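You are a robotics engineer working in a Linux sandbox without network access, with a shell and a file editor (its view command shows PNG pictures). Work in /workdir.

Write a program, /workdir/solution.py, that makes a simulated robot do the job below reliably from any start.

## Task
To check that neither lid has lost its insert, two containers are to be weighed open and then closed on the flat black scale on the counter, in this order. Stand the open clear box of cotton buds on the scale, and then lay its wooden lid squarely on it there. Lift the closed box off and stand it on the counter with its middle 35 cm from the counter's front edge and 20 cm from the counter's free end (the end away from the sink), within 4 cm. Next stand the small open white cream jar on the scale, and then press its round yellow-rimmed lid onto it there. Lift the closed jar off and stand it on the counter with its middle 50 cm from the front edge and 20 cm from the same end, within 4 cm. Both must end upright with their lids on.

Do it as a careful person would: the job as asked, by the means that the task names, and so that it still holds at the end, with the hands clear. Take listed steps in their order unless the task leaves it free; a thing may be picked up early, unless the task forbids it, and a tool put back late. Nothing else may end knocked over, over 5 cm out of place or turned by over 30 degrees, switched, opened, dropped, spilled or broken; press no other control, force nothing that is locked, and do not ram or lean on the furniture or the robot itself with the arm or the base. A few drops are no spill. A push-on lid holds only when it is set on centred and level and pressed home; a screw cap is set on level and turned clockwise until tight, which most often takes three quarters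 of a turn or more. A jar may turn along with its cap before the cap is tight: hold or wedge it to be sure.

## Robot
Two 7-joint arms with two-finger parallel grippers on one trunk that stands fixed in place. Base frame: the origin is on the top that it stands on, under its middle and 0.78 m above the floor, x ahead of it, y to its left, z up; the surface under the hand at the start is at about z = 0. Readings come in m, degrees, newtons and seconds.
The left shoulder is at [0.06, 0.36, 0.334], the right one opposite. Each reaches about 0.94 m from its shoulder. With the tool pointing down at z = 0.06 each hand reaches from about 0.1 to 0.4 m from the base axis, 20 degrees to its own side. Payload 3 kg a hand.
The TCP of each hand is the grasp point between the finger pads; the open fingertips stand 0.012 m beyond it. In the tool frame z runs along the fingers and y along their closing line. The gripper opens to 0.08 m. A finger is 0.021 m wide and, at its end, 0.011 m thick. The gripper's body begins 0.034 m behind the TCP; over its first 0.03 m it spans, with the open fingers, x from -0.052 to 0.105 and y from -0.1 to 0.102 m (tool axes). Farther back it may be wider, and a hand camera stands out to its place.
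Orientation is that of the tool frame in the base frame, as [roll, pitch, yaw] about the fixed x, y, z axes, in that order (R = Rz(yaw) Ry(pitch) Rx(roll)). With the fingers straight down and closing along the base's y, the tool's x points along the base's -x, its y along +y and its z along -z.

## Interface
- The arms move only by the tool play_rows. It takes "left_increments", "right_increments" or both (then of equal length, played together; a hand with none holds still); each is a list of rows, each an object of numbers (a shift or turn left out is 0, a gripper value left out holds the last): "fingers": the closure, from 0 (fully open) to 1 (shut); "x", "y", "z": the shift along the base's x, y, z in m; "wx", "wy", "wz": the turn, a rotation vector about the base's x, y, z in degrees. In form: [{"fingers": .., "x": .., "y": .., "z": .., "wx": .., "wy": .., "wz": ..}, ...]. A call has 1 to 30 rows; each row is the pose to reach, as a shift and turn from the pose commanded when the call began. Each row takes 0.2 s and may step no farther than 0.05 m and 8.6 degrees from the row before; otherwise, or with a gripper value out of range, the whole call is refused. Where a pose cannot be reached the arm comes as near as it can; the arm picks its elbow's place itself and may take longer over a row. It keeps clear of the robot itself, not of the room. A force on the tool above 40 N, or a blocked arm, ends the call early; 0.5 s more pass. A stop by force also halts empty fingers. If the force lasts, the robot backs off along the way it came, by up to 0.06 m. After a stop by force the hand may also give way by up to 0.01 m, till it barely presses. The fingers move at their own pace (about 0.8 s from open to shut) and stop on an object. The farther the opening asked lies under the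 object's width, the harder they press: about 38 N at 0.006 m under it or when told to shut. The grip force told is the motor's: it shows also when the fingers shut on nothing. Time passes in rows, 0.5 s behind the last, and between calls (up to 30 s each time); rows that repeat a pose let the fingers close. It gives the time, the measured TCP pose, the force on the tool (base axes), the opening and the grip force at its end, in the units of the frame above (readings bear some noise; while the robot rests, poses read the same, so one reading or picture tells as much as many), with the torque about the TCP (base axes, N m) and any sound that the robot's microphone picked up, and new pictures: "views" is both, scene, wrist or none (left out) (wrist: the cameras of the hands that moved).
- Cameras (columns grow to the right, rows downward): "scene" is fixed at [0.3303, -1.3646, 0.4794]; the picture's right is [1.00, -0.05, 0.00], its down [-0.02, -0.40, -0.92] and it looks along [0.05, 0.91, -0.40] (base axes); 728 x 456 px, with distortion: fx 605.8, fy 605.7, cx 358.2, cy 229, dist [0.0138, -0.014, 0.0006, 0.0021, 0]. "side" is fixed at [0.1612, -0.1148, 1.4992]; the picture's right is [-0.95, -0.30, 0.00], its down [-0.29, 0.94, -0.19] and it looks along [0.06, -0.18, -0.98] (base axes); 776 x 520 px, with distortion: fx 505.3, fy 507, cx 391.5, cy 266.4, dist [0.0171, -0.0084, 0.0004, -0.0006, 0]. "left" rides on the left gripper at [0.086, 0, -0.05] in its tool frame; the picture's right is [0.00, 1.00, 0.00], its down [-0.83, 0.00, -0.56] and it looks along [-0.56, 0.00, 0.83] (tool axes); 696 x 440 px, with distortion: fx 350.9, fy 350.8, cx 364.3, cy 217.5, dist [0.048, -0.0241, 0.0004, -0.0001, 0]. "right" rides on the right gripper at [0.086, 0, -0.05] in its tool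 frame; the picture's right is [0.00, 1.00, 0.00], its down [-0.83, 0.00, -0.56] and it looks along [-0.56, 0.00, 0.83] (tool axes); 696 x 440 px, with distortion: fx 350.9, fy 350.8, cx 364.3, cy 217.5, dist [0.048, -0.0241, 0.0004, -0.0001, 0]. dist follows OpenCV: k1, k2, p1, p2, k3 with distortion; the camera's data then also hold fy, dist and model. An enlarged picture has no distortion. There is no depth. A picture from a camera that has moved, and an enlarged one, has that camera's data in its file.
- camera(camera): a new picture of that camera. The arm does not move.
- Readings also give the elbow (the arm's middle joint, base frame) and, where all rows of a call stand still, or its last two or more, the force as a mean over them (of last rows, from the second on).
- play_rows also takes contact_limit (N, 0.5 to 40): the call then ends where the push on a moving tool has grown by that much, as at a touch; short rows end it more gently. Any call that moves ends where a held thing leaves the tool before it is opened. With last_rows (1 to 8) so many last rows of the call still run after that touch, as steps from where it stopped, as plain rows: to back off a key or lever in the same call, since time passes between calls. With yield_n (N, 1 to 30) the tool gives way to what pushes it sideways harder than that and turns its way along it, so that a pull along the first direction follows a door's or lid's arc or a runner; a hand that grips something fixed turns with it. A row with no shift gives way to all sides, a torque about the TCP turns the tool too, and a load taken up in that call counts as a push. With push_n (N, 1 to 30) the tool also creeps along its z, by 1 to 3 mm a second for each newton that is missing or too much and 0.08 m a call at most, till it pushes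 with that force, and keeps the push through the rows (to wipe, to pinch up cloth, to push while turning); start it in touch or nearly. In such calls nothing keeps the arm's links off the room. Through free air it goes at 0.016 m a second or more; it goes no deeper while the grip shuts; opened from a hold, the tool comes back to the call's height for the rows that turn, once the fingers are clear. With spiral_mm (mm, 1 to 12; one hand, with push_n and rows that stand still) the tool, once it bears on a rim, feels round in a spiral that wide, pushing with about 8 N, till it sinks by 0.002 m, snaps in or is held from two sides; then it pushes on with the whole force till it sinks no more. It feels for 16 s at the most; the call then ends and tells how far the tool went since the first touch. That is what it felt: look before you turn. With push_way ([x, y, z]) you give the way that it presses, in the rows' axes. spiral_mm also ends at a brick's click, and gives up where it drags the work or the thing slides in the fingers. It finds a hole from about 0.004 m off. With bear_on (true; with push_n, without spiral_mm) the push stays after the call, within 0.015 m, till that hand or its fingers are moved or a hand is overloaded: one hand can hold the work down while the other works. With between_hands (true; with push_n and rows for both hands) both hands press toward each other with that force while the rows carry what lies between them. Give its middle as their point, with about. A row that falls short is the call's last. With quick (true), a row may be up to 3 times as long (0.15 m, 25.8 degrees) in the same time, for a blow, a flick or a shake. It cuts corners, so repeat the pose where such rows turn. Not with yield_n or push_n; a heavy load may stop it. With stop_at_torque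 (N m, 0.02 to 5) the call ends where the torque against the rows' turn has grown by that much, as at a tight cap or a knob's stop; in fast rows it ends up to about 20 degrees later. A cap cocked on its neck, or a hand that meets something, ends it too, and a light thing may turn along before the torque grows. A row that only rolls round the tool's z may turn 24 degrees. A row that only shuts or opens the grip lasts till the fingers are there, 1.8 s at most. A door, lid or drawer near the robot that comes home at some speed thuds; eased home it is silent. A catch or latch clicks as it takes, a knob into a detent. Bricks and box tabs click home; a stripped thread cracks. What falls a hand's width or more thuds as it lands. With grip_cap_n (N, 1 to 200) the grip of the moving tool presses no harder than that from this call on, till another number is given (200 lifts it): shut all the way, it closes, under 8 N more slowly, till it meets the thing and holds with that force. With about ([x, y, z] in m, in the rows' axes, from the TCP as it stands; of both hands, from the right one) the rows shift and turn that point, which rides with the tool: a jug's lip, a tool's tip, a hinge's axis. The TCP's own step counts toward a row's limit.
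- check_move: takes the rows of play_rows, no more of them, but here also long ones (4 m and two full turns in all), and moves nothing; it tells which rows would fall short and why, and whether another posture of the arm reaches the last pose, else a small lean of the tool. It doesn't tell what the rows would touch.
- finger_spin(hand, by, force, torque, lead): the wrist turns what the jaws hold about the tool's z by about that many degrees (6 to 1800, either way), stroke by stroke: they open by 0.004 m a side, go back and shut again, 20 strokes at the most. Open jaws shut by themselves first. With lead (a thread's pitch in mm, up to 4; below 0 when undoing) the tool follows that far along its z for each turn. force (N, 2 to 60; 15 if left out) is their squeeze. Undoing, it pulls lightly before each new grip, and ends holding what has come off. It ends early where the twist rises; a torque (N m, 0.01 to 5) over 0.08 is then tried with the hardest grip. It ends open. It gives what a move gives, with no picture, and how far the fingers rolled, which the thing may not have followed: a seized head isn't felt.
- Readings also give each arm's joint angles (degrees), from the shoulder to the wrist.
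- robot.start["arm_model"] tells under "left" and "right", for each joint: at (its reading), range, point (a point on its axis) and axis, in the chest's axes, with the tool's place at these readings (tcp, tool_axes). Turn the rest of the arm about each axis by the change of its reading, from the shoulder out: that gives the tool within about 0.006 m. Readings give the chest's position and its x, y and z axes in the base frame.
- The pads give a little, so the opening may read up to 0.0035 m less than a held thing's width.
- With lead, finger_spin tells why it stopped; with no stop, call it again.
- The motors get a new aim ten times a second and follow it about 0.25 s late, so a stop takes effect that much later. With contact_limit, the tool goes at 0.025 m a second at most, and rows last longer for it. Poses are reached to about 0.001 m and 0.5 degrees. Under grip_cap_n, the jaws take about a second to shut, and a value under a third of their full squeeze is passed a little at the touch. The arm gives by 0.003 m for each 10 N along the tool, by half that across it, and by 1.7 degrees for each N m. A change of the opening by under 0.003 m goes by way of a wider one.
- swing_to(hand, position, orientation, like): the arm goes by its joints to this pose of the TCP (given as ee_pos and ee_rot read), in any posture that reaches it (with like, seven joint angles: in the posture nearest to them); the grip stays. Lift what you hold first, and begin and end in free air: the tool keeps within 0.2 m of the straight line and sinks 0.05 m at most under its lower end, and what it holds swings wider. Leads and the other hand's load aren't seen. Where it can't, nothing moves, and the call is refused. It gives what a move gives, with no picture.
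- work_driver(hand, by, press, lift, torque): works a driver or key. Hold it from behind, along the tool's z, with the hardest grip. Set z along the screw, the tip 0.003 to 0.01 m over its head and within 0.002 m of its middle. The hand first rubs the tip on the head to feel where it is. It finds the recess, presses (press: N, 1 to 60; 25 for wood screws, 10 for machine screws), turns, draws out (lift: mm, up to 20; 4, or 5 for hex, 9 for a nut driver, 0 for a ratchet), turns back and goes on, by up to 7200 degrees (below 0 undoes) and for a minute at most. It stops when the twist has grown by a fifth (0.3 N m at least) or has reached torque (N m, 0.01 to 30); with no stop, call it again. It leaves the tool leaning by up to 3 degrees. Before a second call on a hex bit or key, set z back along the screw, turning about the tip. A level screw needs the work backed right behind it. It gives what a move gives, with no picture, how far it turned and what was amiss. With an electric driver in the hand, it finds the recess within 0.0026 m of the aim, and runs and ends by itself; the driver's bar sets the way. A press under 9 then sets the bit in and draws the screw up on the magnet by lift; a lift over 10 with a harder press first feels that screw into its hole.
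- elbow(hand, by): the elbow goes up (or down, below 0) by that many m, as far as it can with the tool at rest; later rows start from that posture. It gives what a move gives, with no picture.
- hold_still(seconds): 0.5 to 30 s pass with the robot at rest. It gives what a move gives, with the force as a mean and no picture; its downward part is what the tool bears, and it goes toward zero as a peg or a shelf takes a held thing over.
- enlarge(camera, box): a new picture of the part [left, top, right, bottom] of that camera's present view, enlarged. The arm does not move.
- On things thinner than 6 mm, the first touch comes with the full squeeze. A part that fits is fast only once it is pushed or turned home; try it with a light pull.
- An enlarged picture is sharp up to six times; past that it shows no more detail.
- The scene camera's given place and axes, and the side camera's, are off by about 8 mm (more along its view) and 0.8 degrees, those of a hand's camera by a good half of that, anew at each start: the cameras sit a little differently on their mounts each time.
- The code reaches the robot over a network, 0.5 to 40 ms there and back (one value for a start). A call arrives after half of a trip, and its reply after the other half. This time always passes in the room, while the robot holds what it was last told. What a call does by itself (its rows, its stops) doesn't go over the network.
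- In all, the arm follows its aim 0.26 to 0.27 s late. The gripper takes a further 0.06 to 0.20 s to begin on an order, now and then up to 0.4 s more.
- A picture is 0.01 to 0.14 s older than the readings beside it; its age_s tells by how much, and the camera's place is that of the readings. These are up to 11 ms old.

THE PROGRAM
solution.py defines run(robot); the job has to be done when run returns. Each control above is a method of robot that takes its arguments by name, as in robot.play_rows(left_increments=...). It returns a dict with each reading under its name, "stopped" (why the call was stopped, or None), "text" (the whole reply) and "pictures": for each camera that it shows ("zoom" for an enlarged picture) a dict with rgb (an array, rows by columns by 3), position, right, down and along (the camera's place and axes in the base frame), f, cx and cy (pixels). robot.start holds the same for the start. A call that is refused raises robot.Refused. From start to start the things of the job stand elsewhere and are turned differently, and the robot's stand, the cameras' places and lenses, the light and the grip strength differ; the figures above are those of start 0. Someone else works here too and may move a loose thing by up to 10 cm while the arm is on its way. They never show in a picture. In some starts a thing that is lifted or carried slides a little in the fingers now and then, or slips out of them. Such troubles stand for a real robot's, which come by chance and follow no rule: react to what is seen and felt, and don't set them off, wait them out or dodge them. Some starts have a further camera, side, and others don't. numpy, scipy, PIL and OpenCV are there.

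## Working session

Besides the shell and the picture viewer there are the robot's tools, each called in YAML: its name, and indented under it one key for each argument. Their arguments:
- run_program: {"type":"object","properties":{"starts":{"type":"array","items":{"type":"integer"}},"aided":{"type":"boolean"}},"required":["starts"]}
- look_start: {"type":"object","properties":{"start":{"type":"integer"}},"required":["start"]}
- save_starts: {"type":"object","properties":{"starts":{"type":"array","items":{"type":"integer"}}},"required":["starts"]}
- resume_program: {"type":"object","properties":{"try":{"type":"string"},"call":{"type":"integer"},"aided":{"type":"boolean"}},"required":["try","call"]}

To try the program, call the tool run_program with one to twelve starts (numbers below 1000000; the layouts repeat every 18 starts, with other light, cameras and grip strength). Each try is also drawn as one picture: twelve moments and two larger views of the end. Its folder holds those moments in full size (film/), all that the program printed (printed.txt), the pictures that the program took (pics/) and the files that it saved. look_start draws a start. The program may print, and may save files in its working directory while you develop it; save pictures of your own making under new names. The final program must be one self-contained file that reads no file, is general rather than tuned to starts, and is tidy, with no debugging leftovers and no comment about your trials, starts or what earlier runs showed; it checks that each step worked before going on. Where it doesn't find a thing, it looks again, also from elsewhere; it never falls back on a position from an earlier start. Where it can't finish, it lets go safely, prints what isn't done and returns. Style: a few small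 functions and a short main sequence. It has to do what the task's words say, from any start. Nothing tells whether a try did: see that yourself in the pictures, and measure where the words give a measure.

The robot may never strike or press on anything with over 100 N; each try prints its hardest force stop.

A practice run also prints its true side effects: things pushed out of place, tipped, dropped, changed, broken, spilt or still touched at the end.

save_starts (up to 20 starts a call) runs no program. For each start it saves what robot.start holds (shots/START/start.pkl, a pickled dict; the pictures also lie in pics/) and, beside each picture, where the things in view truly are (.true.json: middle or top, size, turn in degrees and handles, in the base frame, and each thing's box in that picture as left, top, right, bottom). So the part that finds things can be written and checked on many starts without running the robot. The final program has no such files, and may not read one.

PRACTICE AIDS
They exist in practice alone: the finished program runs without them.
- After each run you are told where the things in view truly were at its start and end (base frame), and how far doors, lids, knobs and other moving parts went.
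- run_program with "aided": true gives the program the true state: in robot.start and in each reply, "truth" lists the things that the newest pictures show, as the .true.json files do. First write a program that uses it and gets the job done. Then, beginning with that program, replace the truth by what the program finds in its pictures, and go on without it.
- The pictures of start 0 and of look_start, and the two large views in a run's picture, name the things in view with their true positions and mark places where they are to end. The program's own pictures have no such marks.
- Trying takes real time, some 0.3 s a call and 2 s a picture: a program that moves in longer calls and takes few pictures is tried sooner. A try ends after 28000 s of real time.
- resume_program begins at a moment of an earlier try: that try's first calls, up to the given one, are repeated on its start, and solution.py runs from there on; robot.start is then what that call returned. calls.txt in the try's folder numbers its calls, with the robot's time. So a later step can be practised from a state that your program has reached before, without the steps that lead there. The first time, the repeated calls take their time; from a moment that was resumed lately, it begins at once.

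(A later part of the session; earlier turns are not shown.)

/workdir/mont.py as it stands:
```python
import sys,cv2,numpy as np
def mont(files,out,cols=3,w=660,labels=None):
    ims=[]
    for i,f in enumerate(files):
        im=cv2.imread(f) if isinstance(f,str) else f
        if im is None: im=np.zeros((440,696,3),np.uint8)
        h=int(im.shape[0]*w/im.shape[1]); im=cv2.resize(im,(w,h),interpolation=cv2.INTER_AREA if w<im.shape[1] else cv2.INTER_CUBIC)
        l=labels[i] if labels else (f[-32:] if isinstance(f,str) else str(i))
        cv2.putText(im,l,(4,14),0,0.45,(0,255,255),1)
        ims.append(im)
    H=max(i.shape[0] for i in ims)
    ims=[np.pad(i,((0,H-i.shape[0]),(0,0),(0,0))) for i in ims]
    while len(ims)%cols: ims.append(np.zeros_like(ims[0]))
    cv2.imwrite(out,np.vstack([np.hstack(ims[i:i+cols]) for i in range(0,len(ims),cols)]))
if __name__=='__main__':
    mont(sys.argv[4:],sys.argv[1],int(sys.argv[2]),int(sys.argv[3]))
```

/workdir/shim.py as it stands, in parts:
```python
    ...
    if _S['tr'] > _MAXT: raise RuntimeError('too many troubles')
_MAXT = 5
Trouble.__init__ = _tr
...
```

run_program:
  starts: [300,301,302,303,304,305,306,307,308,309,310,311]

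```text
start 300: the program ran to its end; ended at 377 s after 223 calls; force stops 0; side effects: none; picture: runs/044_start300/film.png
truly, at the start (base frame, m): cotton bud box middle [0.458, 0.214, 0.02], turned 2.0 degrees; bathroom scale pan top [0.27, 0.028, 0.024], turned 0.0 degrees; cotton bud box lid middle [0.557, 0.047, 0.006], turned 151.0 degrees; bathroom counter top [0.32, 0.385, 0.0], turned 0.0 degrees; body butter jar middle [0.04, 0.215, 0.025], turned -102.0 degrees; lid middle [0.61, 0.31, 0.202], turned -90.0 degrees; conditioner bottle flip lid middle [0.61, -0.16, 0.2], turned to -0.0 degrees (shut 0.0, open 150.0); mouthwash bottle middle [0.61, 0.31, 0.107], turned -90.0 degrees; conditioner bottle middle [0.61, -0.16, 0.097], turned -90.0 degrees; toothpaste tube middle [0.63, 0.45, 0.083], turned -90.0 degrees; tumbler middle [0.5, 0.4, 0.046], turned -90.0 degrees; cotton bud middle [0.457, 0.24, 0.006], turned 2.0 degrees; cotton bud middle [0.459, 0.229, 0.006], turned 3.0 degrees; cotton bud middle [0.455, 0.234, 0.006], turned 2.0 degrees; cotton bud middle [0.458, 0.223, 0.006], turned 3.0 degrees; soap pump middle [0.414, 0.52, 0.165], slid to -0.0 (shut 0.0, open 0.016)
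truly, at the end (base frame, m): cotton bud box middle [0.288, -0.248, 0.02], turned -45.0 degrees; bathroom scale pan top [0.27, 0.028, 0.024], turned 0.0 degrees; cotton bud box lid middle [0.29, -0.248, 0.042], turned 135.0 degrees; bathroom counter top [0.32, 0.385, 0.0], turned 0.0 degrees; body butter jar middle [0.441, -0.25, 0.025], turned -101.0 degrees; soap pump middle [0.414, 0.52, 0.165], slid to -0.0 (shut 0.0, open 0.016); lid middle [0.61, 0.31, 0.202], turned -90.0 degrees; soap pump collar middle [0.43, 0.52, 0.076], turned 0.0 degrees
truly, parts that move: conditioner bottle flip lid turns from 0 (shut) to 150 (open) degrees: -0 at the start, -0 to -0 on the way, -0 at the end; soap pump slides from 0 (shut) to 16 (open) mm: -0 at the start, -0 to -0 on the way, -0 at the end; tilting mirror glass turns from 0 (shut) to 40 (open) degrees: 0 at the start, 0 to 0 on the way, 0 at the end; right upper drawer slides from 0 (shut) to 410 (open) mm: 0 at the start, 0 to 0 on the way, 0 at the end; right lower drawer slides from 0 (shut) to 410 (open) mm: 0 at the start, 0 to 0 on the way, 0 at the end
Both containers were weighed open and closed, and stand shut at their places.

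start 301: the program ran to its end; ended at 452 s after 334 calls; force stops 0; side effects: none; picture: runs/044_start301/film.png
truly, at the start (base frame, m): cotton bud box middle [0.494, 0.19, 0.02], turned -153.0 degrees; bathroom scale pan top [0.27, 0.028, 0.024], turned 0.0 degrees; cotton bud box lid middle [0.489, 0.067, 0.006], turned 14.0 degrees; bathroom counter top [0.32, 0.385, 0.0], turned 0.0 degrees; body butter jar middle [-0.014, 0.14, 0.025], turned -138.0 degrees; lid middle [0.61, 0.31, 0.202], turned -90.0 degrees; conditioner bottle flip lid middle [0.61, -0.16, 0.2], turned to -0.0 degrees (shut 0.0, open 150.0); mouthwash bottle middle [0.61, 0.31, 0.107], turned -90.0 degrees; conditioner bottle middle [0.61, -0.16, 0.097], turned -90.0 degrees; succulent middle [0.635, -0.36, 0.053], turned -90.0 degrees; cotton bud middle [0.489, 0.204, 0.006], turned -153.0 degrees; cotton bud middle [0.497, 0.188, 0.006], turned -153.0 degrees; cotton bud middle [0.49, 0.198, 0.006], turned -154.0 degrees; cotton bud middle [0.498, 0.182, 0.006], turned -153.0 degrees; cotton bud middle [0.491, 0.192, 0.006], turned -154.0 degrees; cotton bud middle [0.505, 0.173, 0.006], turned -154.0 degrees
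truly, at the end (base frame, m): cotton bud box middle [0.291, -0.249, 0.02], turned 105.0 degrees; bathroom scale pan top [0.27, 0.028, 0.024], turned 0.0 degrees; cotton bud box lid middle [0.29, -0.248, 0.042], turned -75.0 degrees; bathroom counter top [0.32, 0.385, 0.0], turned 0.0 degrees; body butter jar middle [0.44, -0.249, 0.025], turned -138.0 degrees; soap pump middle [0.414, 0.52, 0.165], slid to -0.0 (shut 0.0, open 0.016); soap pump collar middle [0.43, 0.52, 0.076], turned 0.0 degrees; lid middle [0.61, 0.31, 0.202], turned -90.0 degrees
truly, parts that move: conditioner bottle flip lid turns from 0 (shut) to 150 (open) degrees: -0 at the start, -0 to -0 on the way, -0 at the end; soap pump slides from 0 (shut) to 16 (open) mm: -0 at the start, -0 to -0 on the way, -0 at the end; tilting mirror glass turns from 0 (shut) to 40 (open) degrees: 0 at the start, 0 to 0 on the way, 0 at the end; right upper drawer slides from 0 (shut) to 410 (open) mm: 0 at the start, 0 to 0 on the way, 0 at the end; counter cupboard door turns from 0 (shut) to 105 (open) degrees: 0 at the start, 0 to 0 on the way, 0 at the end; right lower drawer slides from 0 (shut) to 410 (open) mm: 0 at the start, 0 to 0 on the way, 0 at the end
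Both containers were weighed open and closed, and stand shut at their places.

start 302: the program ran to its end; ended at 506 s after 274 calls; force stops 0; side effects: none; picture: runs/044_start302/film.png
truly, at the start (base frame, m): cotton bud box middle [0.483, 0.092, 0.02], turned -11.0 degrees; bathroom scale pan top [0.27, -0.072, 0.024], turned 0.0 degrees; cotton bud box lid middle [0.605, -0.043, 0.006], turned 28.0 degrees; bathroom counter top [0.32, 0.285, 0.0], turned 0.0 degrees; body butter jar middle [0.0, 0.219, 0.025], turned -26.0 degrees; lid middle [0.61, 0.21, 0.202], turned -90.0 degrees; conditioner bottle flip lid middle [0.61, -0.26, 0.2], turned to -0.0 degrees (shut 0.0, open 150.0); mouthwash bottle middle [0.61, 0.21, 0.107], turned -90.0 degrees; conditioner bottle middle [0.61, -0.26, 0.097], turned -90.0 degrees; toothpaste tube middle [0.63, 0.35, 0.083], turned -90.0 degrees; tumbler middle [0.5, 0.3, 0.046], turned -90.0 degrees; tilting mirror glass middle [0.6, 0.53, 0.19], turned to 0.0 degrees (shut 0.0, open 40.0); cotton bud middle [0.488, 0.118, 0.006], turned -11.0 degrees; cotton bud middle [0.485, 0.112, 0.006], turned -11.0 degrees; cotton bud middle [0.487, 0.106, 0.006], turned -11.0 degrees; cotton bud middle [0.485, 0.101, 0.006], turned -10.0 degrees
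truly, at the end (base frame, m): cotton bud box middle [0.291, -0.35, 0.02], turned -60.0 degrees; bathroom scale pan top [0.27, -0.072, 0.024], turned 0.0 degrees; cotton bud box lid middle [0.291, -0.351, 0.042], turned -60.0 degrees; bathroom counter top [0.32, 0.285, 0.0], turned 0.0 degrees; body butter jar middle [0.438, -0.352, 0.025], turned -27.0 degrees; conditioner bottle flip lid middle [0.61, -0.26, 0.2], turned to -0.0 degrees (shut 0.0, open 150.0); lid middle [0.61, 0.21, 0.202], turned -90.0 degrees; tilting mirror glass middle [0.6, 0.53, 0.19], turned to 0.0 degrees (shut 0.0, open 40.0); soap dispenser middle [0.43, 0.42, 0.068], turned 0.0 degrees; lid middle [0.438, -0.352, 0.048], turned 0.0 degrees
truly, parts that move: conditioner bottle flip lid turns from 0 (shut) to 150 (open) degrees: -0 at the start, -0 to -0 on the way, -0 at the end; tilting mirror glass turns from 0 (shut) to 40 (open) degrees: 0 at the start, 0 to 0 on the way, 0 at the end; soap pump slides from 0 (shut) to 16 (open) mm: -0 at the start, -0 to -0 on the way, -0 at the end; right upper drawer slides from 0 (shut) to 410 (open) mm: 0 at the start, 0 to 0 on the way, 0 at the end; right lower drawer slides from 0 (shut) to 410 (open) mm: 0 at the start, 0 to 0 on the way, 0 at the end; left upper drawer slides from 0 (shut) to 410 (open) mm: 0 at the start, 0 to 0 on the way, 0 at the end
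Looking again: a finger met something beside the wooden lid.
Both containers were weighed open and closed, and stand shut at their places.

start 303: the program ran to its end; ended at 362 s after 189 calls; force stops 0; side effects: none; picture: runs/044_start303/film.png
truly, at the start (base frame, m): cotton bud box middle [0.475, 0.21, 0.02], turned 0.0 degrees; bathroom scale pan top [0.27, 0.028, 0.024], turned 0.0 degrees; cotton bud box lid middle [0.5, 0.054, 0.006], turned -39.0 degrees; bathroom counter top [0.32, 0.385, 0.0], turned 0.0 degrees; body butter jar middle [0.213, 0.217, 0.025], turned 116.0 degrees; lid middle [0.61, 0.31, 0.202], turned -90.0 degrees; conditioner bottle flip lid middle [0.61, -0.16, 0.2], turned to -0.0 degrees (shut 0.0, open 150.0); mouthwash bottle middle [0.61, 0.31, 0.107], turned -90.0 degrees; conditioner bottle middle [0.61, -0.16, 0.097], turned -90.0 degrees; toothpaste tube middle [0.63, 0.45, 0.083], turned -90.0 degrees; tumbler middle [0.5, 0.4, 0.046], turned -90.0 degrees; soap pump middle [0.414, 0.52, 0.165], slid to -0.0 (shut 0.0, open 0.016); soap pump collar middle [0.43, 0.52, 0.076], turned 0.0 degrees; cotton bud middle [0.475, 0.236, 0.006], turned 0.0 degrees; cotton bud middle [0.473, 0.23, 0.006], turned 0.0 degrees; cotton bud middle [0.477, 0.224, 0.006], turned 0.0 degrees
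truly, at the end (base frame, m): cotton bud box middle [0.284, -0.247, 0.02], turned -44.0 degrees; bathroom scale pan top [0.27, 0.028, 0.024], turned 0.0 degrees; cotton bud box lid middle [0.286, -0.246, 0.042], turned -44.0 degrees; bathroom counter top [0.32, 0.385, 0.0], turned 0.0 degrees; body butter jar middle [0.435, -0.249, 0.025], turned 115.0 degrees; soap pump middle [0.414, 0.52, 0.165], slid to -0.0 (shut 0.0, open 0.016); soap pump collar middle [0.43, 0.52, 0.076], turned 0.0 degrees; lid middle [0.61, 0.31, 0.202], turned -90.0 degrees
truly, parts that move: conditioner bottle flip lid turns from 0 (shut) to 150 (open) degrees: -0 at the start, -0 to -0 on the way, -0 at the end; soap pump slides from 0 (shut) to 16 (open) mm: -0 at the start, -0 to -0 on the way, -0 at the end; tilting mirror glass turns from 0 (shut) to 40 (open) degrees: 0 at the start, 0 to 0 on the way, 0 at the end
Both containers were weighed open and closed, and stand shut at their places.

start 304: the program ran to its end; ended at 425 s after 201 calls; force stops 0; side effects: none; picture: runs/044_start304/film.png
truly, at the start (base frame, m): cotton bud box middle [0.489, 0.22, 0.02], turned -110.0 degrees; bathroom scale pan top [0.27, 0.028, 0.024], turned 0.0 degrees; cotton bud box lid middle [0.643, 0.035, 0.006], turned -65.0 degrees; bathroom counter top [0.32, 0.385, 0.0], turned 0.0 degrees; body butter jar middle [0.167, 0.222, 0.025], turned -130.0 degrees; conditioner bottle flip lid middle [0.61, -0.16, 0.2], turned to -0.0 degrees (shut 0.0, open 150.0); lid middle [0.61, 0.31, 0.202], turned -90.0 degrees; conditioner bottle middle [0.61, -0.16, 0.097], turned -90.0 degrees; mouthwash bottle middle [0.61, 0.31, 0.107], turned -90.0 degrees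; lid middle [0.51, -0.06, 0.005], turned 0.0 degrees; succulent middle [0.635, -0.36, 0.053], turned -90.0 degrees; toothpaste tube middle [0.63, 0.45, 0.083], turned -90.0 degrees; tumbler middle [0.5, 0.4, 0.046], turned -90.0 degrees; soap pump middle [0.414, 0.52, 0.165], slid to -0.0 (shut 0.0, open 0.016); cotton bud middle [0.514, 0.211, 0.006], turned -110.0 degrees; cotton bud middle [0.509, 0.215, 0.006], turned -110.0 degrees
truly, at the end (base frame, m): cotton bud box middle [0.281, -0.251, 0.02], turned -45.0 degrees; bathroom scale pan top [0.27, 0.028, 0.024], turned 0.0 degrees; cotton bud box lid middle [0.282, -0.251, 0.042], turned -45.0 degrees; bathroom counter top [0.32, 0.385, 0.0], turned 0.0 degrees; body butter jar middle [0.432, -0.251, 0.025], turned -130.0 degrees; soap pump middle [0.414, 0.52, 0.165], slid to -0.0 (shut 0.0, open 0.016); lid middle [0.61, 0.31, 0.202], turned -90.0 degrees; soap pump collar middle [0.43, 0.52, 0.076], turned 0.0 degrees
truly, parts that move: conditioner bottle flip lid turns from 0 (shut) to 150 (open) degrees: -0 at the start, -0 to -0 on the way, -0 at the end; soap pump slides from 0 (shut) to 16 (open) mm: -0 at the start, -0 to -0 on the way, -0 at the end; tilting mirror glass turns from 0 (shut) to 40 (open) degrees: 0 at the start, 0 to 0 on the way, 0 at the end
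Both containers were weighed open and closed, and stand shut at their places.

start 305: the program ran to its end; ended at 429 s after 268 calls; force stops 0; side effects: none; picture: runs/044_start305/film.png
truly, at the start (base frame, m): cotton bud box middle [0.475, 0.11, 0.02], turned 0.0 degrees; bathroom scale pan top [0.27, -0.072, 0.024], turned 0.0 degrees; cotton bud box lid middle [0.609, -0.008, 0.006], turned -148.0 degrees; bathroom counter top [0.32, 0.285, 0.0], turned 0.0 degrees; body butter jar middle [0.018, 0.173, 0.025], turned -144.0 degrees; lid middle [0.61, 0.21, 0.202], turned -90.0 degrees; conditioner bottle flip lid middle [0.61, -0.26, 0.2], turned to -0.0 degrees (shut 0.0, open 150.0); conditioner bottle middle [0.61, -0.26, 0.097], turned -90.0 degrees; mouthwash bottle middle [0.61, 0.21, 0.107], turned -90.0 degrees; soap pump middle [0.414, 0.42, 0.165], slid to -0.0 (shut 0.0, open 0.016); tumbler middle [0.5, 0.3, 0.046], turned -90.0 degrees; soap pump collar middle [0.43, 0.42, 0.076], turned 0.0 degrees; lid middle [0.51, -0.16, 0.005], turned 0.0 degrees; cotton bud middle [0.475, 0.136, 0.006], turned 0.0 degrees; cotton bud middle [0.473, 0.13, 0.006], turned 0.0 degrees; cotton bud middle [0.477, 0.124, 0.006], turned 0.0 degrees
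truly, at the end (base frame, m): cotton bud box middle [0.286, -0.344, 0.02], turned -59.0 degrees; bathroom scale pan top [0.27, -0.072, 0.024], turned 0.0 degrees; cotton bud box lid middle [0.287, -0.344, 0.042], turned 121.0 degrees; bathroom counter top [0.32, 0.285, 0.0], turned 0.0 degrees; body butter jar middle [0.437, -0.348, 0.025], turned 156.0 degrees; soap pump middle [0.414, 0.42, 0.165], slid to -0.0 (shut 0.0, open 0.016); soap pump collar middle [0.43, 0.42, 0.076], turned 0.0 degrees; conditioner bottle flip lid middle [0.61, -0.26, 0.2], turned to -0.0 degrees (shut 0.0, open 150.0); tilting mirror glass middle [0.6, 0.53, 0.19], turned to 0.0 degrees (shut 0.0, open 40.0); lid middle [0.61, 0.21, 0.202], turned -90.0 degrees; soap dispenser middle [0.43, 0.42, 0.068], turned 0.0 degrees; lid middle [0.437, -0.348, 0.048], turned 60.0 degrees
truly, parts that move: conditioner bottle flip lid turns from 0 (shut) to 150 (open) degrees: -0 at the start, -0 to -0 on the way, -0 at the end; soap pump slides from 0 (shut) to 16 (open) mm: -0 at the start, -0 to -0 on the way, -0 at the end; tilting mirror glass turns from 0 (shut) to 40 (open) degrees: 0 at the start, 0 to 0 on the way, 0 at the end; right upper drawer slides from 0 (shut) to 410 (open) mm: 0 at the start, 0 to 0 on the way, 0 at the end; right lower drawer slides from 0 (shut) to 410 (open) mm: 0 at the start, 0 to 0 on the way, 0 at the end
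Both containers were weighed open and closed, and stand shut at their places.

start 306: the program ran to its end; ended at 1066 s after 444 calls; force stops 0; side effects: none; picture: runs/044_start306/film.png
truly, at the start (base frame, m): cotton bud box middle [0.472, -0.376, 0.02], turned -174.0 degrees; bathroom scale pan top [0.27, -0.572, 0.024], turned 0.0 degrees; cotton bud box lid middle [0.625, -0.608, 0.006], turned -57.0 degrees; bathroom counter top [0.32, -0.215, 0.0], turned 0.0 degrees; body butter jar middle [0.138, -0.136, 0.025], turned 95.0 degrees; soap pump middle [0.414, -0.08, 0.165], slid to -0.0 (shut 0.0, open 0.016); soap pump collar middle [0.43, -0.08, 0.076], turned 0.0 degrees; tilting mirror glass middle [0.6, 0.03, 0.19], turned to 0.0 degrees (shut 0.0, open 40.0); soap dispenser middle [0.43, -0.08, 0.068], turned 0.0 degrees; tumbler middle [0.5, -0.2, 0.046], turned -90.0 degrees; toothpaste tube middle [0.63, -0.15, 0.083], turned -90.0 degrees; stand mirror middle [0.6, 0.03, 0.097], turned 0.0 degrees; lid middle [0.61, -0.29, 0.202], turned -90.0 degrees; bathroom scale middle [0.27, -0.59, 0.012], turned 0.0 degrees; plastic cup middle [0.28, 0.035, 0.05], turned -90.0 degrees; mouthwash bottle middle [0.61, -0.29, 0.107], turned -90.0 degrees
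truly, at the end (base frame, m): cotton bud box middle [0.288, -0.85, 0.02], turned -135.0 degrees; bathroom scale pan top [0.27, -0.572, 0.024], turned 0.0 degrees; cotton bud box lid middle [0.288, -0.85, 0.042], turned 45.0 degrees; bathroom counter top [0.32, -0.215, 0.0], turned 0.0 degrees; body butter jar middle [0.558, -0.853, 0.025], turned 64.0 degrees; ceiling light switch middle [0.51, 0.609, 0.427], turned to 7.0 degrees (shut -7.0, open 7.0); mirror light switch middle [0.56, 0.609, 0.427], turned to 7.0 degrees (shut -7.0, open 7.0); lid middle [0.61, -0.29, 0.202], turned -90.0 degrees; hair dryer plug middle [0.51, 0.608, 0.17], turned 0.0 degrees; soap pump middle [0.414, -0.08, 0.165], slid to -0.0 (shut 0.0, open 0.016)
truly, parts that move: soap pump slides from 0 (shut) to 16 (open) mm: -0 at the start, -0 to -0 on the way, -0 at the end; tilting mirror glass turns from 0 (shut) to 40 (open) degrees: 0 at the start, 0 to 0 on the way, 0 at the end; conditioner bottle flip lid turns from 0 (shut) to 150 (open) degrees: -0 at the start, -0 to -0 on the way, -0 at the end; ceiling light switch turns from -7 (shut) to 7 (open) degrees: 7 at the start, 7 to 7 on the way, 7 at the end; mirror light switch turns from -7 (shut) to 7 (open) degrees: 7 at the start, 7 to 7 on the way, 7 at the end; fan switch turns from -7 (shut) to 7 (open) degrees: -7 at the start, -7 to -7 on the way, -7 at the end; toothbrush button slides from 0 (shut) to 2 (open) mm: -0 at the start, -0 to -0 on the way, -0 at the end; left upper drawer slides from 0 (shut) to 410 (open) mm: 0 at the start, 0 to 0 on the way, 0 at the end
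Looking again: the box or its lid is not found.
Looking again: the yellow lid did not meet its stand.
Looking again: the jar or its lid is not found.
Looking again: no hand has a free way to move the yellow lid.
Looking again: no hand has a free way to move the yellow lid.
Looking again: no hand has a free way to move the yellow lid.
Looking again: no hand has a free way to move the yellow lid.
Looking again: no hand has a free way to move the yellow lid.
Looking again: no hand has a free way to move the yellow lid.
Looking again: no hand has a free way to move the yellow lid.
Looking again: no hand has a free way to move the yellow lid.
Looking again: the jar or its lid is not found.
Not done: jar

start 307: the program ran to its end; ended at 398 s after 247 calls; force stops 0; side effects: none; picture: runs/044_start307/film.png
truly, at the start (base frame, m): cotton bud box middle [0.426, 0.226, 0.02], turned -157.0 degrees; bathroom scale pan top [0.27, 0.028, 0.024], turned 0.0 degrees; cotton bud box lid middle [0.5, 0.092, 0.006], turned -108.0 degrees; bathroom counter top [0.32, 0.385, 0.0], turned 0.0 degrees; body butter jar middle [0.017, 0.18, 0.025], turned -167.0 degrees; conditioner bottle flip lid middle [0.61, -0.16, 0.2], turned to -0.0 degrees (shut 0.0, open 150.0); lid middle [0.61, 0.31, 0.202], turned -90.0 degrees; conditioner bottle middle [0.61, -0.16, 0.097], turned -90.0 degrees; mouthwash bottle middle [0.61, 0.31, 0.107], turned -90.0 degrees; lid middle [0.51, -0.06, 0.005], turned 0.0 degrees; succulent middle [0.635, -0.36, 0.053], turned -90.0 degrees; soap pump middle [0.414, 0.52, 0.165], slid to -0.0 (shut 0.0, open 0.016); tumbler middle [0.5, 0.4, 0.046], turned -90.0 degrees; cotton bud middle [0.436, 0.208, 0.006], turned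 -157.0 degrees; cotton bud middle [0.429, 0.224, 0.006], turned -157.0 degrees; cotton bud middle [0.429, 0.218, 0.006], turned -156.0 degrees
truly, at the end (base frame, m): cotton bud box middle [0.286, -0.252, 0.02], turned 135.0 degrees; bathroom scale pan top [0.27, 0.028, 0.024], turned 0.0 degrees; cotton bud box lid middle [0.285, -0.251, 0.042], turned -45.0 degrees; bathroom counter top [0.32, 0.385, 0.0], turned 0.0 degrees; body butter jar middle [0.435, -0.25, 0.025], turned 103.0 degrees; soap pump middle [0.414, 0.52, 0.165], slid to -0.0 (shut 0.0, open 0.016); lid middle [0.61, 0.31, 0.202], turned -90.0 degrees; soap pump collar middle [0.43, 0.52, 0.076], turned 0.0 degrees
truly, parts that move: conditioner bottle flip lid turns from 0 (shut) to 150 (open) degrees: -0 at the start, -0 to -0 on the way, -0 at the end; soap pump slides from 0 (shut) to 16 (open) mm: -0 at the start, -0 to -0 on the way, -0 at the end; tilting mirror glass turns from 0 (shut) to 40 (open) degrees: 0 at the start, 0 to 0 on the way, 0 at the end; right upper drawer slides from 0 (shut) to 410 (open) mm: 0 at the start, 0 to 0 on the way, 0 at the end; right lower drawer slides from 0 (shut) to 410 (open) mm: 0 at the start, 0 to 0 on the way, 0 at the end
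Both containers were weighed open and closed, and stand shut at their places.

start 308: the program ran to its end; ended at 492 s after 227 calls; force stops 0; side effects: none; picture: runs/044_start308/film.png
truly, at the start (base frame, m): cotton bud box middle [0.475, 0.11, 0.02], turned 0.0 degrees; bathroom scale pan top [0.27, -0.072, 0.024], turned 0.0 degrees; cotton bud box lid middle [0.643, -0.014, 0.006], turned -104.0 degrees; bathroom counter top [0.32, 0.285, 0.0], turned 0.0 degrees; body butter jar middle [0.173, 0.153, 0.025], turned 118.0 degrees; lid middle [0.61, 0.21, 0.202], turned -90.0 degrees; conditioner bottle flip lid middle [0.61, -0.26, 0.2], turned to -0.0 degrees (shut 0.0, open 150.0); mouthwash bottle middle [0.61, 0.21, 0.107], turned -90.0 degrees; conditioner bottle middle [0.61, -0.26, 0.097], turned -90.0 degrees; cotton bud middle [0.477, 0.124, 0.006], turned 0.0 degrees; cotton bud middle [0.477, 0.107, 0.006], turned 0.0 degrees; cotton bud middle [0.475, 0.119, 0.006], turned 0.0 degrees; cotton bud middle [0.475, 0.136, 0.006], turned 0.0 degrees; cotton bud middle [0.473, 0.13, 0.006], turned 0.0 degrees; cotton bud middle [0.473, 0.113, 0.006], turned 0.0 degrees; cotton bud middle [0.475, 0.101, 0.006], turned 0.0 degrees
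truly, at the end (base frame, m): cotton bud box middle [0.281, -0.347, 0.02], turned -59.0 degrees; bathroom scale pan top [0.27, -0.072, 0.024], turned 0.0 degrees; cotton bud box lid middle [0.281, -0.346, 0.042], turned -59.0 degrees; bathroom counter top [0.32, 0.285, 0.0], turned 0.0 degrees; body butter jar middle [0.43, -0.346, 0.025], turned 118.0 degrees; soap pump middle [0.414, 0.42, 0.165], slid to -0.0 (shut 0.0, open 0.016); soap pump collar middle [0.43, 0.42, 0.076], turned 0.0 degrees; conditioner bottle flip lid middle [0.61, -0.26, 0.2], turned to -0.0 degrees (shut 0.0, open 150.0); tilting mirror glass middle [0.6, 0.53, 0.19], turned to 0.0 degrees (shut 0.0, open 40.0); lid middle [0.61, 0.21, 0.202], turned -90.0 degrees; soap dispenser middle [0.43, 0.42, 0.068], turned 0.0 degrees; lid middle [0.43, -0.346, 0.048], turned 0.0 degrees
truly, parts that move: conditioner bottle flip lid turns from 0 (shut) to 150 (open) degrees: -0 at the start, -0 to -0 on the way, -0 at the end; soap pump slides from 0 (shut) to 16 (open) mm: -0 at the start, -0 to -0 on the way, -0 at the end; tilting mirror glass turns from 0 (shut) to 40 (open) degrees: 0 at the start, 0 to 0 on the way, 0 at the end
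Looking again: the wooden lid was not under the fingers.
Both containers were weighed open and closed, and stand shut at their places.

start 309: the program ran to its end; ended at 424 s after 195 calls; force stops 0; side effects: none; picture: runs/044_start309/film.png
truly, at the start (base frame, m): cotton bud box middle [0.475, -0.49, 0.02], turned 0.0 degrees; bathroom scale pan top [0.27, -0.672, 0.024], turned 0.0 degrees; cotton bud box lid middle [0.631, -0.677, 0.006], turned 164.0 degrees; bathroom counter top [0.32, -0.315, 0.0], turned 0.0 degrees; body butter jar middle [0.111, -0.226, 0.025], turned -30.0 degrees; tilting mirror glass middle [0.6, -0.07, 0.19], turned to 0.0 degrees (shut 0.0, open 40.0); cotton bud middle [0.475, -0.516, 0.006], turned 0.0 degrees; cotton bud middle [0.473, -0.504, 0.006], turned 0.0 degrees; cotton bud middle [0.477, -0.51, 0.006], turned 0.0 degrees; cotton bud middle [0.475, -0.499, 0.006], turned 0.0 degrees; cotton bud middle [0.477, -0.493, 0.006], turned 0.0 degrees; cotton bud middle [0.473, -0.487, 0.006], turned 0.0 degrees; cotton bud middle [0.475, -0.481, 0.006], turned 0.0 degrees; cotton bud middle [0.477, -0.476, 0.006], turned 0.0 degrees; cotton bud middle [0.473, -0.47, 0.006], turned 0.0 degrees; lid middle [0.61, -0.39, 0.202], turned -90.0 degrees
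truly, at the end (base frame, m): cotton bud box middle [0.29, -0.946, 0.02], turned 31.0 degrees; bathroom scale pan top [0.27, -0.672, 0.024], turned 0.0 degrees; cotton bud box lid middle [0.291, -0.946, 0.042], turned -149.0 degrees; bathroom counter top [0.32, -0.315, 0.0], turned 0.0 degrees; body butter jar middle [0.439, -0.944, 0.025], turned -89.0 degrees; ceiling light switch middle [0.51, 0.509, 0.427], turned to 7.0 degrees (shut -7.0, open 7.0); fan switch middle [0.61, 0.509, 0.427], turned to -7.0 degrees (shut -7.0, open 7.0); hair dryer plug middle [0.51, 0.508, 0.17], turned 0.0 degrees; soap pump middle [0.414, -0.18, 0.165], slid to -0.0 (shut 0.0, open 0.016); lid middle [0.61, -0.39, 0.202], turned -90.0 degrees; worn brush head middle [0.6, 0.27, 0.202], turned 0.0 degrees; soap pump collar middle [0.43, -0.18, 0.076], turned 0.0 degrees
truly, parts that move: tilting mirror glass turns from 0 (shut) to 40 (open) degrees: 0 at the start, 0 to 0 on the way, 0 at the end; soap pump slides from 0 (shut) to 16 (open) mm: -0 at the start, -0 to -0 on the way, -0 at the end; hair dryer switch slides from 0 (shut) to 12 (open) mm: -0 at the start, -0 to -0 on the way, -0 at the end; ceiling light switch turns from -7 (shut) to 7 (open) degrees: 7 at the start, 7 to 7 on the way, 7 at the end; fan switch turns from -7 (shut) to 7 (open) degrees: -7 at the start, -7 to -7 on the way, -7 at the end; conditioner bottle flip lid turns from 0 (shut) to 150 (open) degrees: -0 at the start, -0 to -0 on the way, -0 at the end; left upper drawer slides from 0 (shut) to 410 (open) mm: 0 at the start, 0 to 0 on the way, 0 at the end; right upper drawer slides from 0 (shut) to 410 (open) mm: 0 at the start, 0 to 0 on the way, 0 at the end
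Looking again: the jar is not where it was expected.
Both containers were weighed open and closed, and stand shut at their places.

start 310: the program ran to its end; ended at 466 s after 224 calls; force stops 0; side effects: none; picture: runs/044_start310/film.png
truly, at the start (base frame, m): cotton bud box middle [0.409, 0.175, 0.02], turned -100.0 degrees; bathroom scale pan top [0.27, -0.022, 0.024], turned 0.0 degrees; cotton bud box lid middle [0.598, -0.003, 0.006], turned -2.0 degrees; bathroom counter top [0.32, 0.335, 0.0], turned 0.0 degrees; body butter jar middle [0.198, 0.163, 0.025], turned -2.0 degrees; conditioner bottle flip lid middle [0.61, -0.21, 0.2], turned to -0.0 degrees (shut 0.0, open 150.0); lid middle [0.61, 0.26, 0.202], turned -90.0 degrees; conditioner bottle middle [0.61, -0.21, 0.097], turned -90.0 degrees; mouthwash bottle middle [0.61, 0.26, 0.107], turned -90.0 degrees; lid middle [0.51, -0.11, 0.005], turned 0.0 degrees; soap pump middle [0.414, 0.47, 0.165], slid to -0.0 (shut 0.0, open 0.016); tumbler middle [0.5, 0.35, 0.046], turned -90.0 degrees; toothpaste tube middle [0.63, 0.4, 0.083], turned -90.0 degrees; soap pump collar middle [0.43, 0.47, 0.076], turned 0.0 degrees; succulent middle [0.635, -0.41, 0.053], turned -90.0 degrees; cotton bud middle [0.435, 0.17, 0.006], turned -100.0 degrees
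truly, at the end (base frame, m): cotton bud box middle [0.285, -0.297, 0.02], turned -75.0 degrees; bathroom scale pan top [0.27, -0.022, 0.024], turned 0.0 degrees; cotton bud box lid middle [0.286, -0.297, 0.042], turned -75.0 degrees; bathroom counter top [0.32, 0.335, 0.0], turned 0.0 degrees; body butter jar middle [0.436, -0.299, 0.025], turned 0.0 degrees; soap pump middle [0.414, 0.47, 0.165], slid to -0.0 (shut 0.0, open 0.016); soap pump collar middle [0.43, 0.47, 0.076], turned 0.0 degrees; lid middle [0.61, 0.26, 0.202], turned -90.0 degrees; conditioner bottle flip lid middle [0.61, -0.21, 0.2], turned to -0.0 degrees (shut 0.0, open 150.0); tilting mirror glass middle [0.6, 0.58, 0.19], turned to 0.0 degrees (shut 0.0, open 40.0); soap dispenser middle [0.43, 0.47, 0.068], turned 0.0 degrees
truly, parts that move: conditioner bottle flip lid turns from 0 (shut) to 150 (open) degrees: -0 at the start, -0 to -0 on the way, -0 at the end; soap pump slides from 0 (shut) to 16 (open) mm: -0 at the start, -0 to -0 on the way, -0 at the end; tilting mirror glass turns from 0 (shut) to 40 (open) degrees: 0 at the start, 0 to 0 on the way, 0 at the end
Looking again: a finger met something beside the jar.
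Both containers were weighed open and closed, and stand shut at their places.

start 311: the program ran to its end; ended at 848 s after 397 calls; force stops 0; side effects: none; picture: runs/044_start311/film.png
truly, at the start (base frame, m): cotton bud box middle [0.475, 0.16, 0.02], turned 0.0 degrees; bathroom scale pan top [0.27, -0.022, 0.024], turned 0.0 degrees; cotton bud box lid middle [0.537, 0.054, 0.006], turned -177.0 degrees; bathroom counter top [0.32, 0.335, 0.0], turned 0.0 degrees; body butter jar middle [0.265, 0.18, 0.025], turned -133.0 degrees; lid middle [0.61, 0.26, 0.202], turned -90.0 degrees; conditioner bottle flip lid middle [0.61, -0.21, 0.2], turned to -0.0 degrees (shut 0.0, open 150.0); mouthwash bottle middle [0.61, 0.26, 0.107], turned -90.0 degrees; conditioner bottle middle [0.61, -0.21, 0.097], turned -90.0 degrees; toothpaste tube middle [0.63, 0.4, 0.083], turned -90.0 degrees; tumbler middle [0.5, 0.35, 0.046], turned -90.0 degrees; soap pump middle [0.414, 0.47, 0.165], slid to -0.0 (shut 0.0, open 0.016); soap pump collar middle [0.43, 0.47, 0.076], turned 0.0 degrees; cotton bud middle [0.475, 0.186, 0.006], turned 0.0 degrees; lid middle [0.51, -0.11, 0.005], turned 0.0 degrees; cotton bud middle [0.473, 0.18, 0.006], turned 0.0 degrees
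truly, at the end (base frame, m): cotton bud box middle [0.291, -0.299, 0.02], turned -61.0 degrees; bathroom scale pan top [0.27, -0.022, 0.024], turned 0.0 degrees; cotton bud box lid middle [0.29, -0.297, 0.042], turned 119.0 degrees; bathroom counter top [0.32, 0.335, 0.0], turned 0.0 degrees; body butter jar middle [0.439, -0.298, 0.025], turned -134.0 degrees; soap pump middle [0.414, 0.47, 0.165], slid to -0.0 (shut 0.0, open 0.016); soap pump collar middle [0.43, 0.47, 0.076], turned 0.0 degrees; lid middle [0.61, 0.26, 0.202], turned -90.0 degrees; conditioner bottle flip lid middle [0.61, -0.21, 0.2], turned to -0.0 degrees (shut 0.0, open 150.0); soap dispenser middle [0.43, 0.47, 0.068], turned 0.0 degrees; lid middle [0.439, -0.298, 0.048], turned 1.0 degrees
truly, parts that move: conditioner bottle flip lid turns from 0 (shut) to 150 (open) degrees: -0 at the start, -0 to -0 on the way, -0 at the end; soap pump slides from 0 (shut) to 16 (open) mm: -0 at the start, -0 to -0 on the way, -0 at the end; tilting mirror glass turns from 0 (shut) to 40 (open) degrees: 0 at the start, 0 to 0 on the way, 0 at the end
Looking again: the wooden lid is not in the fingers.
Looking again: the wooden lid does not go on.
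Both containers were weighed open and closed, and stand shut at their places.
```

View /workdir/runs/044_start306/film.png

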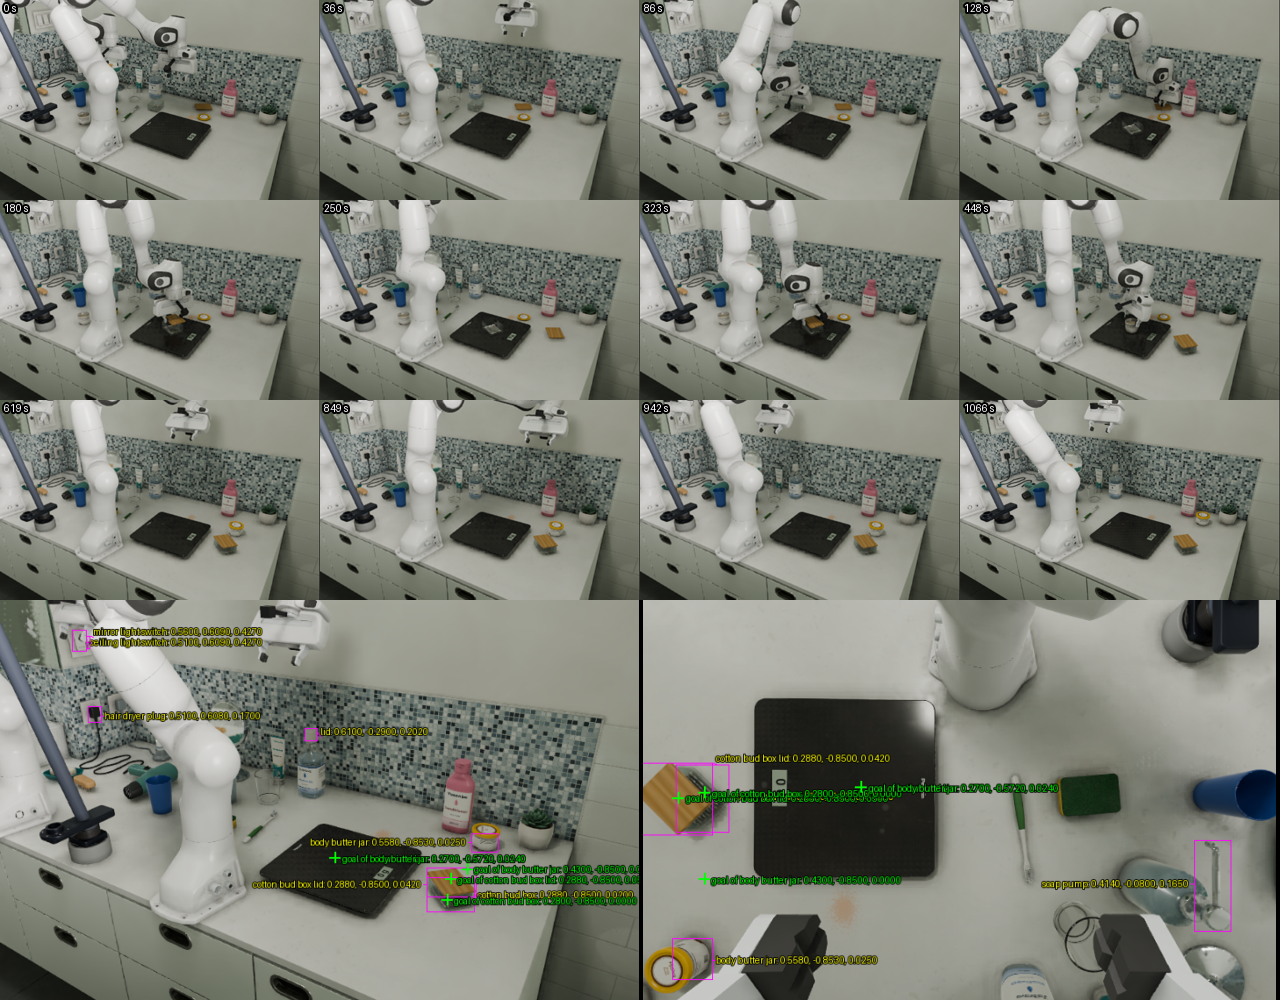

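```bash
cd /workdir; ls runs/044_start306 runs/044_start306/film; ls runs/044_start306/pics | grep png | tr '\n' ' ' | cut -c1-3500; cat main.py shim.py | sed 's/^_MAXT = 5/_MAXT = 4/' > solution.py
```

```text
runs/044_start306:
calls.txt
film
film.png
pics
printed.txt
solution.py

runs/044_start306/film:
00_0s.png
01_36s.png
02_86s.png
03_128s.png
04_180s.png
05_250s.png
06_323s.png
07_448s.png
08_619s.png
09_849s.png
10_942s.png
11_1066s.png
000_left.png 000_right.png 000_scene.png 000_side.png 006_left.png 009_right.png 011_right.png 013_right.png 014_right.png 015_right.png 016_right.png 018_right.png 019_right.png 020_right.png 022_right.png 023_right.png 024_right.png 025_right.png 027_right.png 028_right.png 034_right.png 053_right.png 061_right.png 073_right.png 080_right.png 083_right.png 098_right.png 107_right.png 114_right.png 131_right.png 136_right.png 137_right.png 138_right.png 139_right.png 140_right.png 141_right.png 142_right.png 144_right.png 145_right.png 146_right.png 147_right.png 148_right.png 149_right.png 150_right.png 156_right.png 157_right.png 164_right.png 176_right.png 182_right.png 195_right.png 201_right.png 216_right.png 222_right.png 229_right.png 242_right.png 248_right.png 249_right.png 259_right.png 270_right.png 277_right.png 297_right.png 298_right.png 299_right.png 300_right.png 301_right.png 302_right.png 303_right.png 304_right.png 305_right.png 307_right.png 308_right.png 309_right.png 313_right.png 326_right.png 330_right.png 331_right.png 332_right.png 334_right.png 335_right.png 336_right.png 337_right.png 338_right.png 339_right.png 340_right.png 341_right.png 342_right.png 343_right.png 344_right.png 346_right.png 348_right.png 349_right.png 350_right.png 351_right.png 352_right.png 353_right.png 354_right.png 355_right.png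 356_right.png 357_right.png 358_right.png 359_right.png 360_right.png 362_right.png 364_right.png 365_right.png 366_right.png 367_right.png 368_right.png 369_right.png 370_right.png 371_right.png 372_right.png 373_right.png 374_right.png 376_right.png 378_right.png 379_right.png 380_right.png 381_right.png 382_right.png 383_right.png 384_right.png 385_right.png 386_right.png 387_right.png 388_right.png 389_right.png 390_right.png 392_right.png 394_right.png 395_right.png 396_right.png 397_right.png 398_right.png 399_right.png 400_right.png 401_right.png 402_right.png 403_right.png 404_right.png 405_right.png 406_right.png 408_right.png 410_right.png 411_right.png 412_right.png 413_right.png 414_right.png 415_right.png 416_right.png 417_right.png 418_right.png 419_right.png 420_right.png 422_right.png 423_right.png 424_right.png 425_right.png 426_right.png 428_right.png 429_right.png 430_right.png 431_right.png 432_right.png 433_right.png 434_right.png 435_right.png 436_right.png 438_right.png 439_right.png 440_right.png 441_right.png 442_right.png 444_right.png 445_right.png 446_right.png 447_right.png 448_right.png 449_right.png 450_right.png 451_right.png 452_right.png 454_right.png 455_right.png 456_right.png 457_right.png 458_right.png 459_right.png 460_right.png 461_right.png 463_right.png 464_right.png 465_right.png 466_right.png 470_right.png 476_right.png 494_right.png 
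```

```bash
cd /workdir && python3 - <<'EOF'
import cv2
from mont import mont
n='080 083 098 107 114 242 248 249 259 270 277 313'.split()
mont([cv2.imread(f'runs/044_start306/pics/{k}_right.png') for k in n],'v/m.png',3,620,n)
EOF
```

```text
(no output)
```

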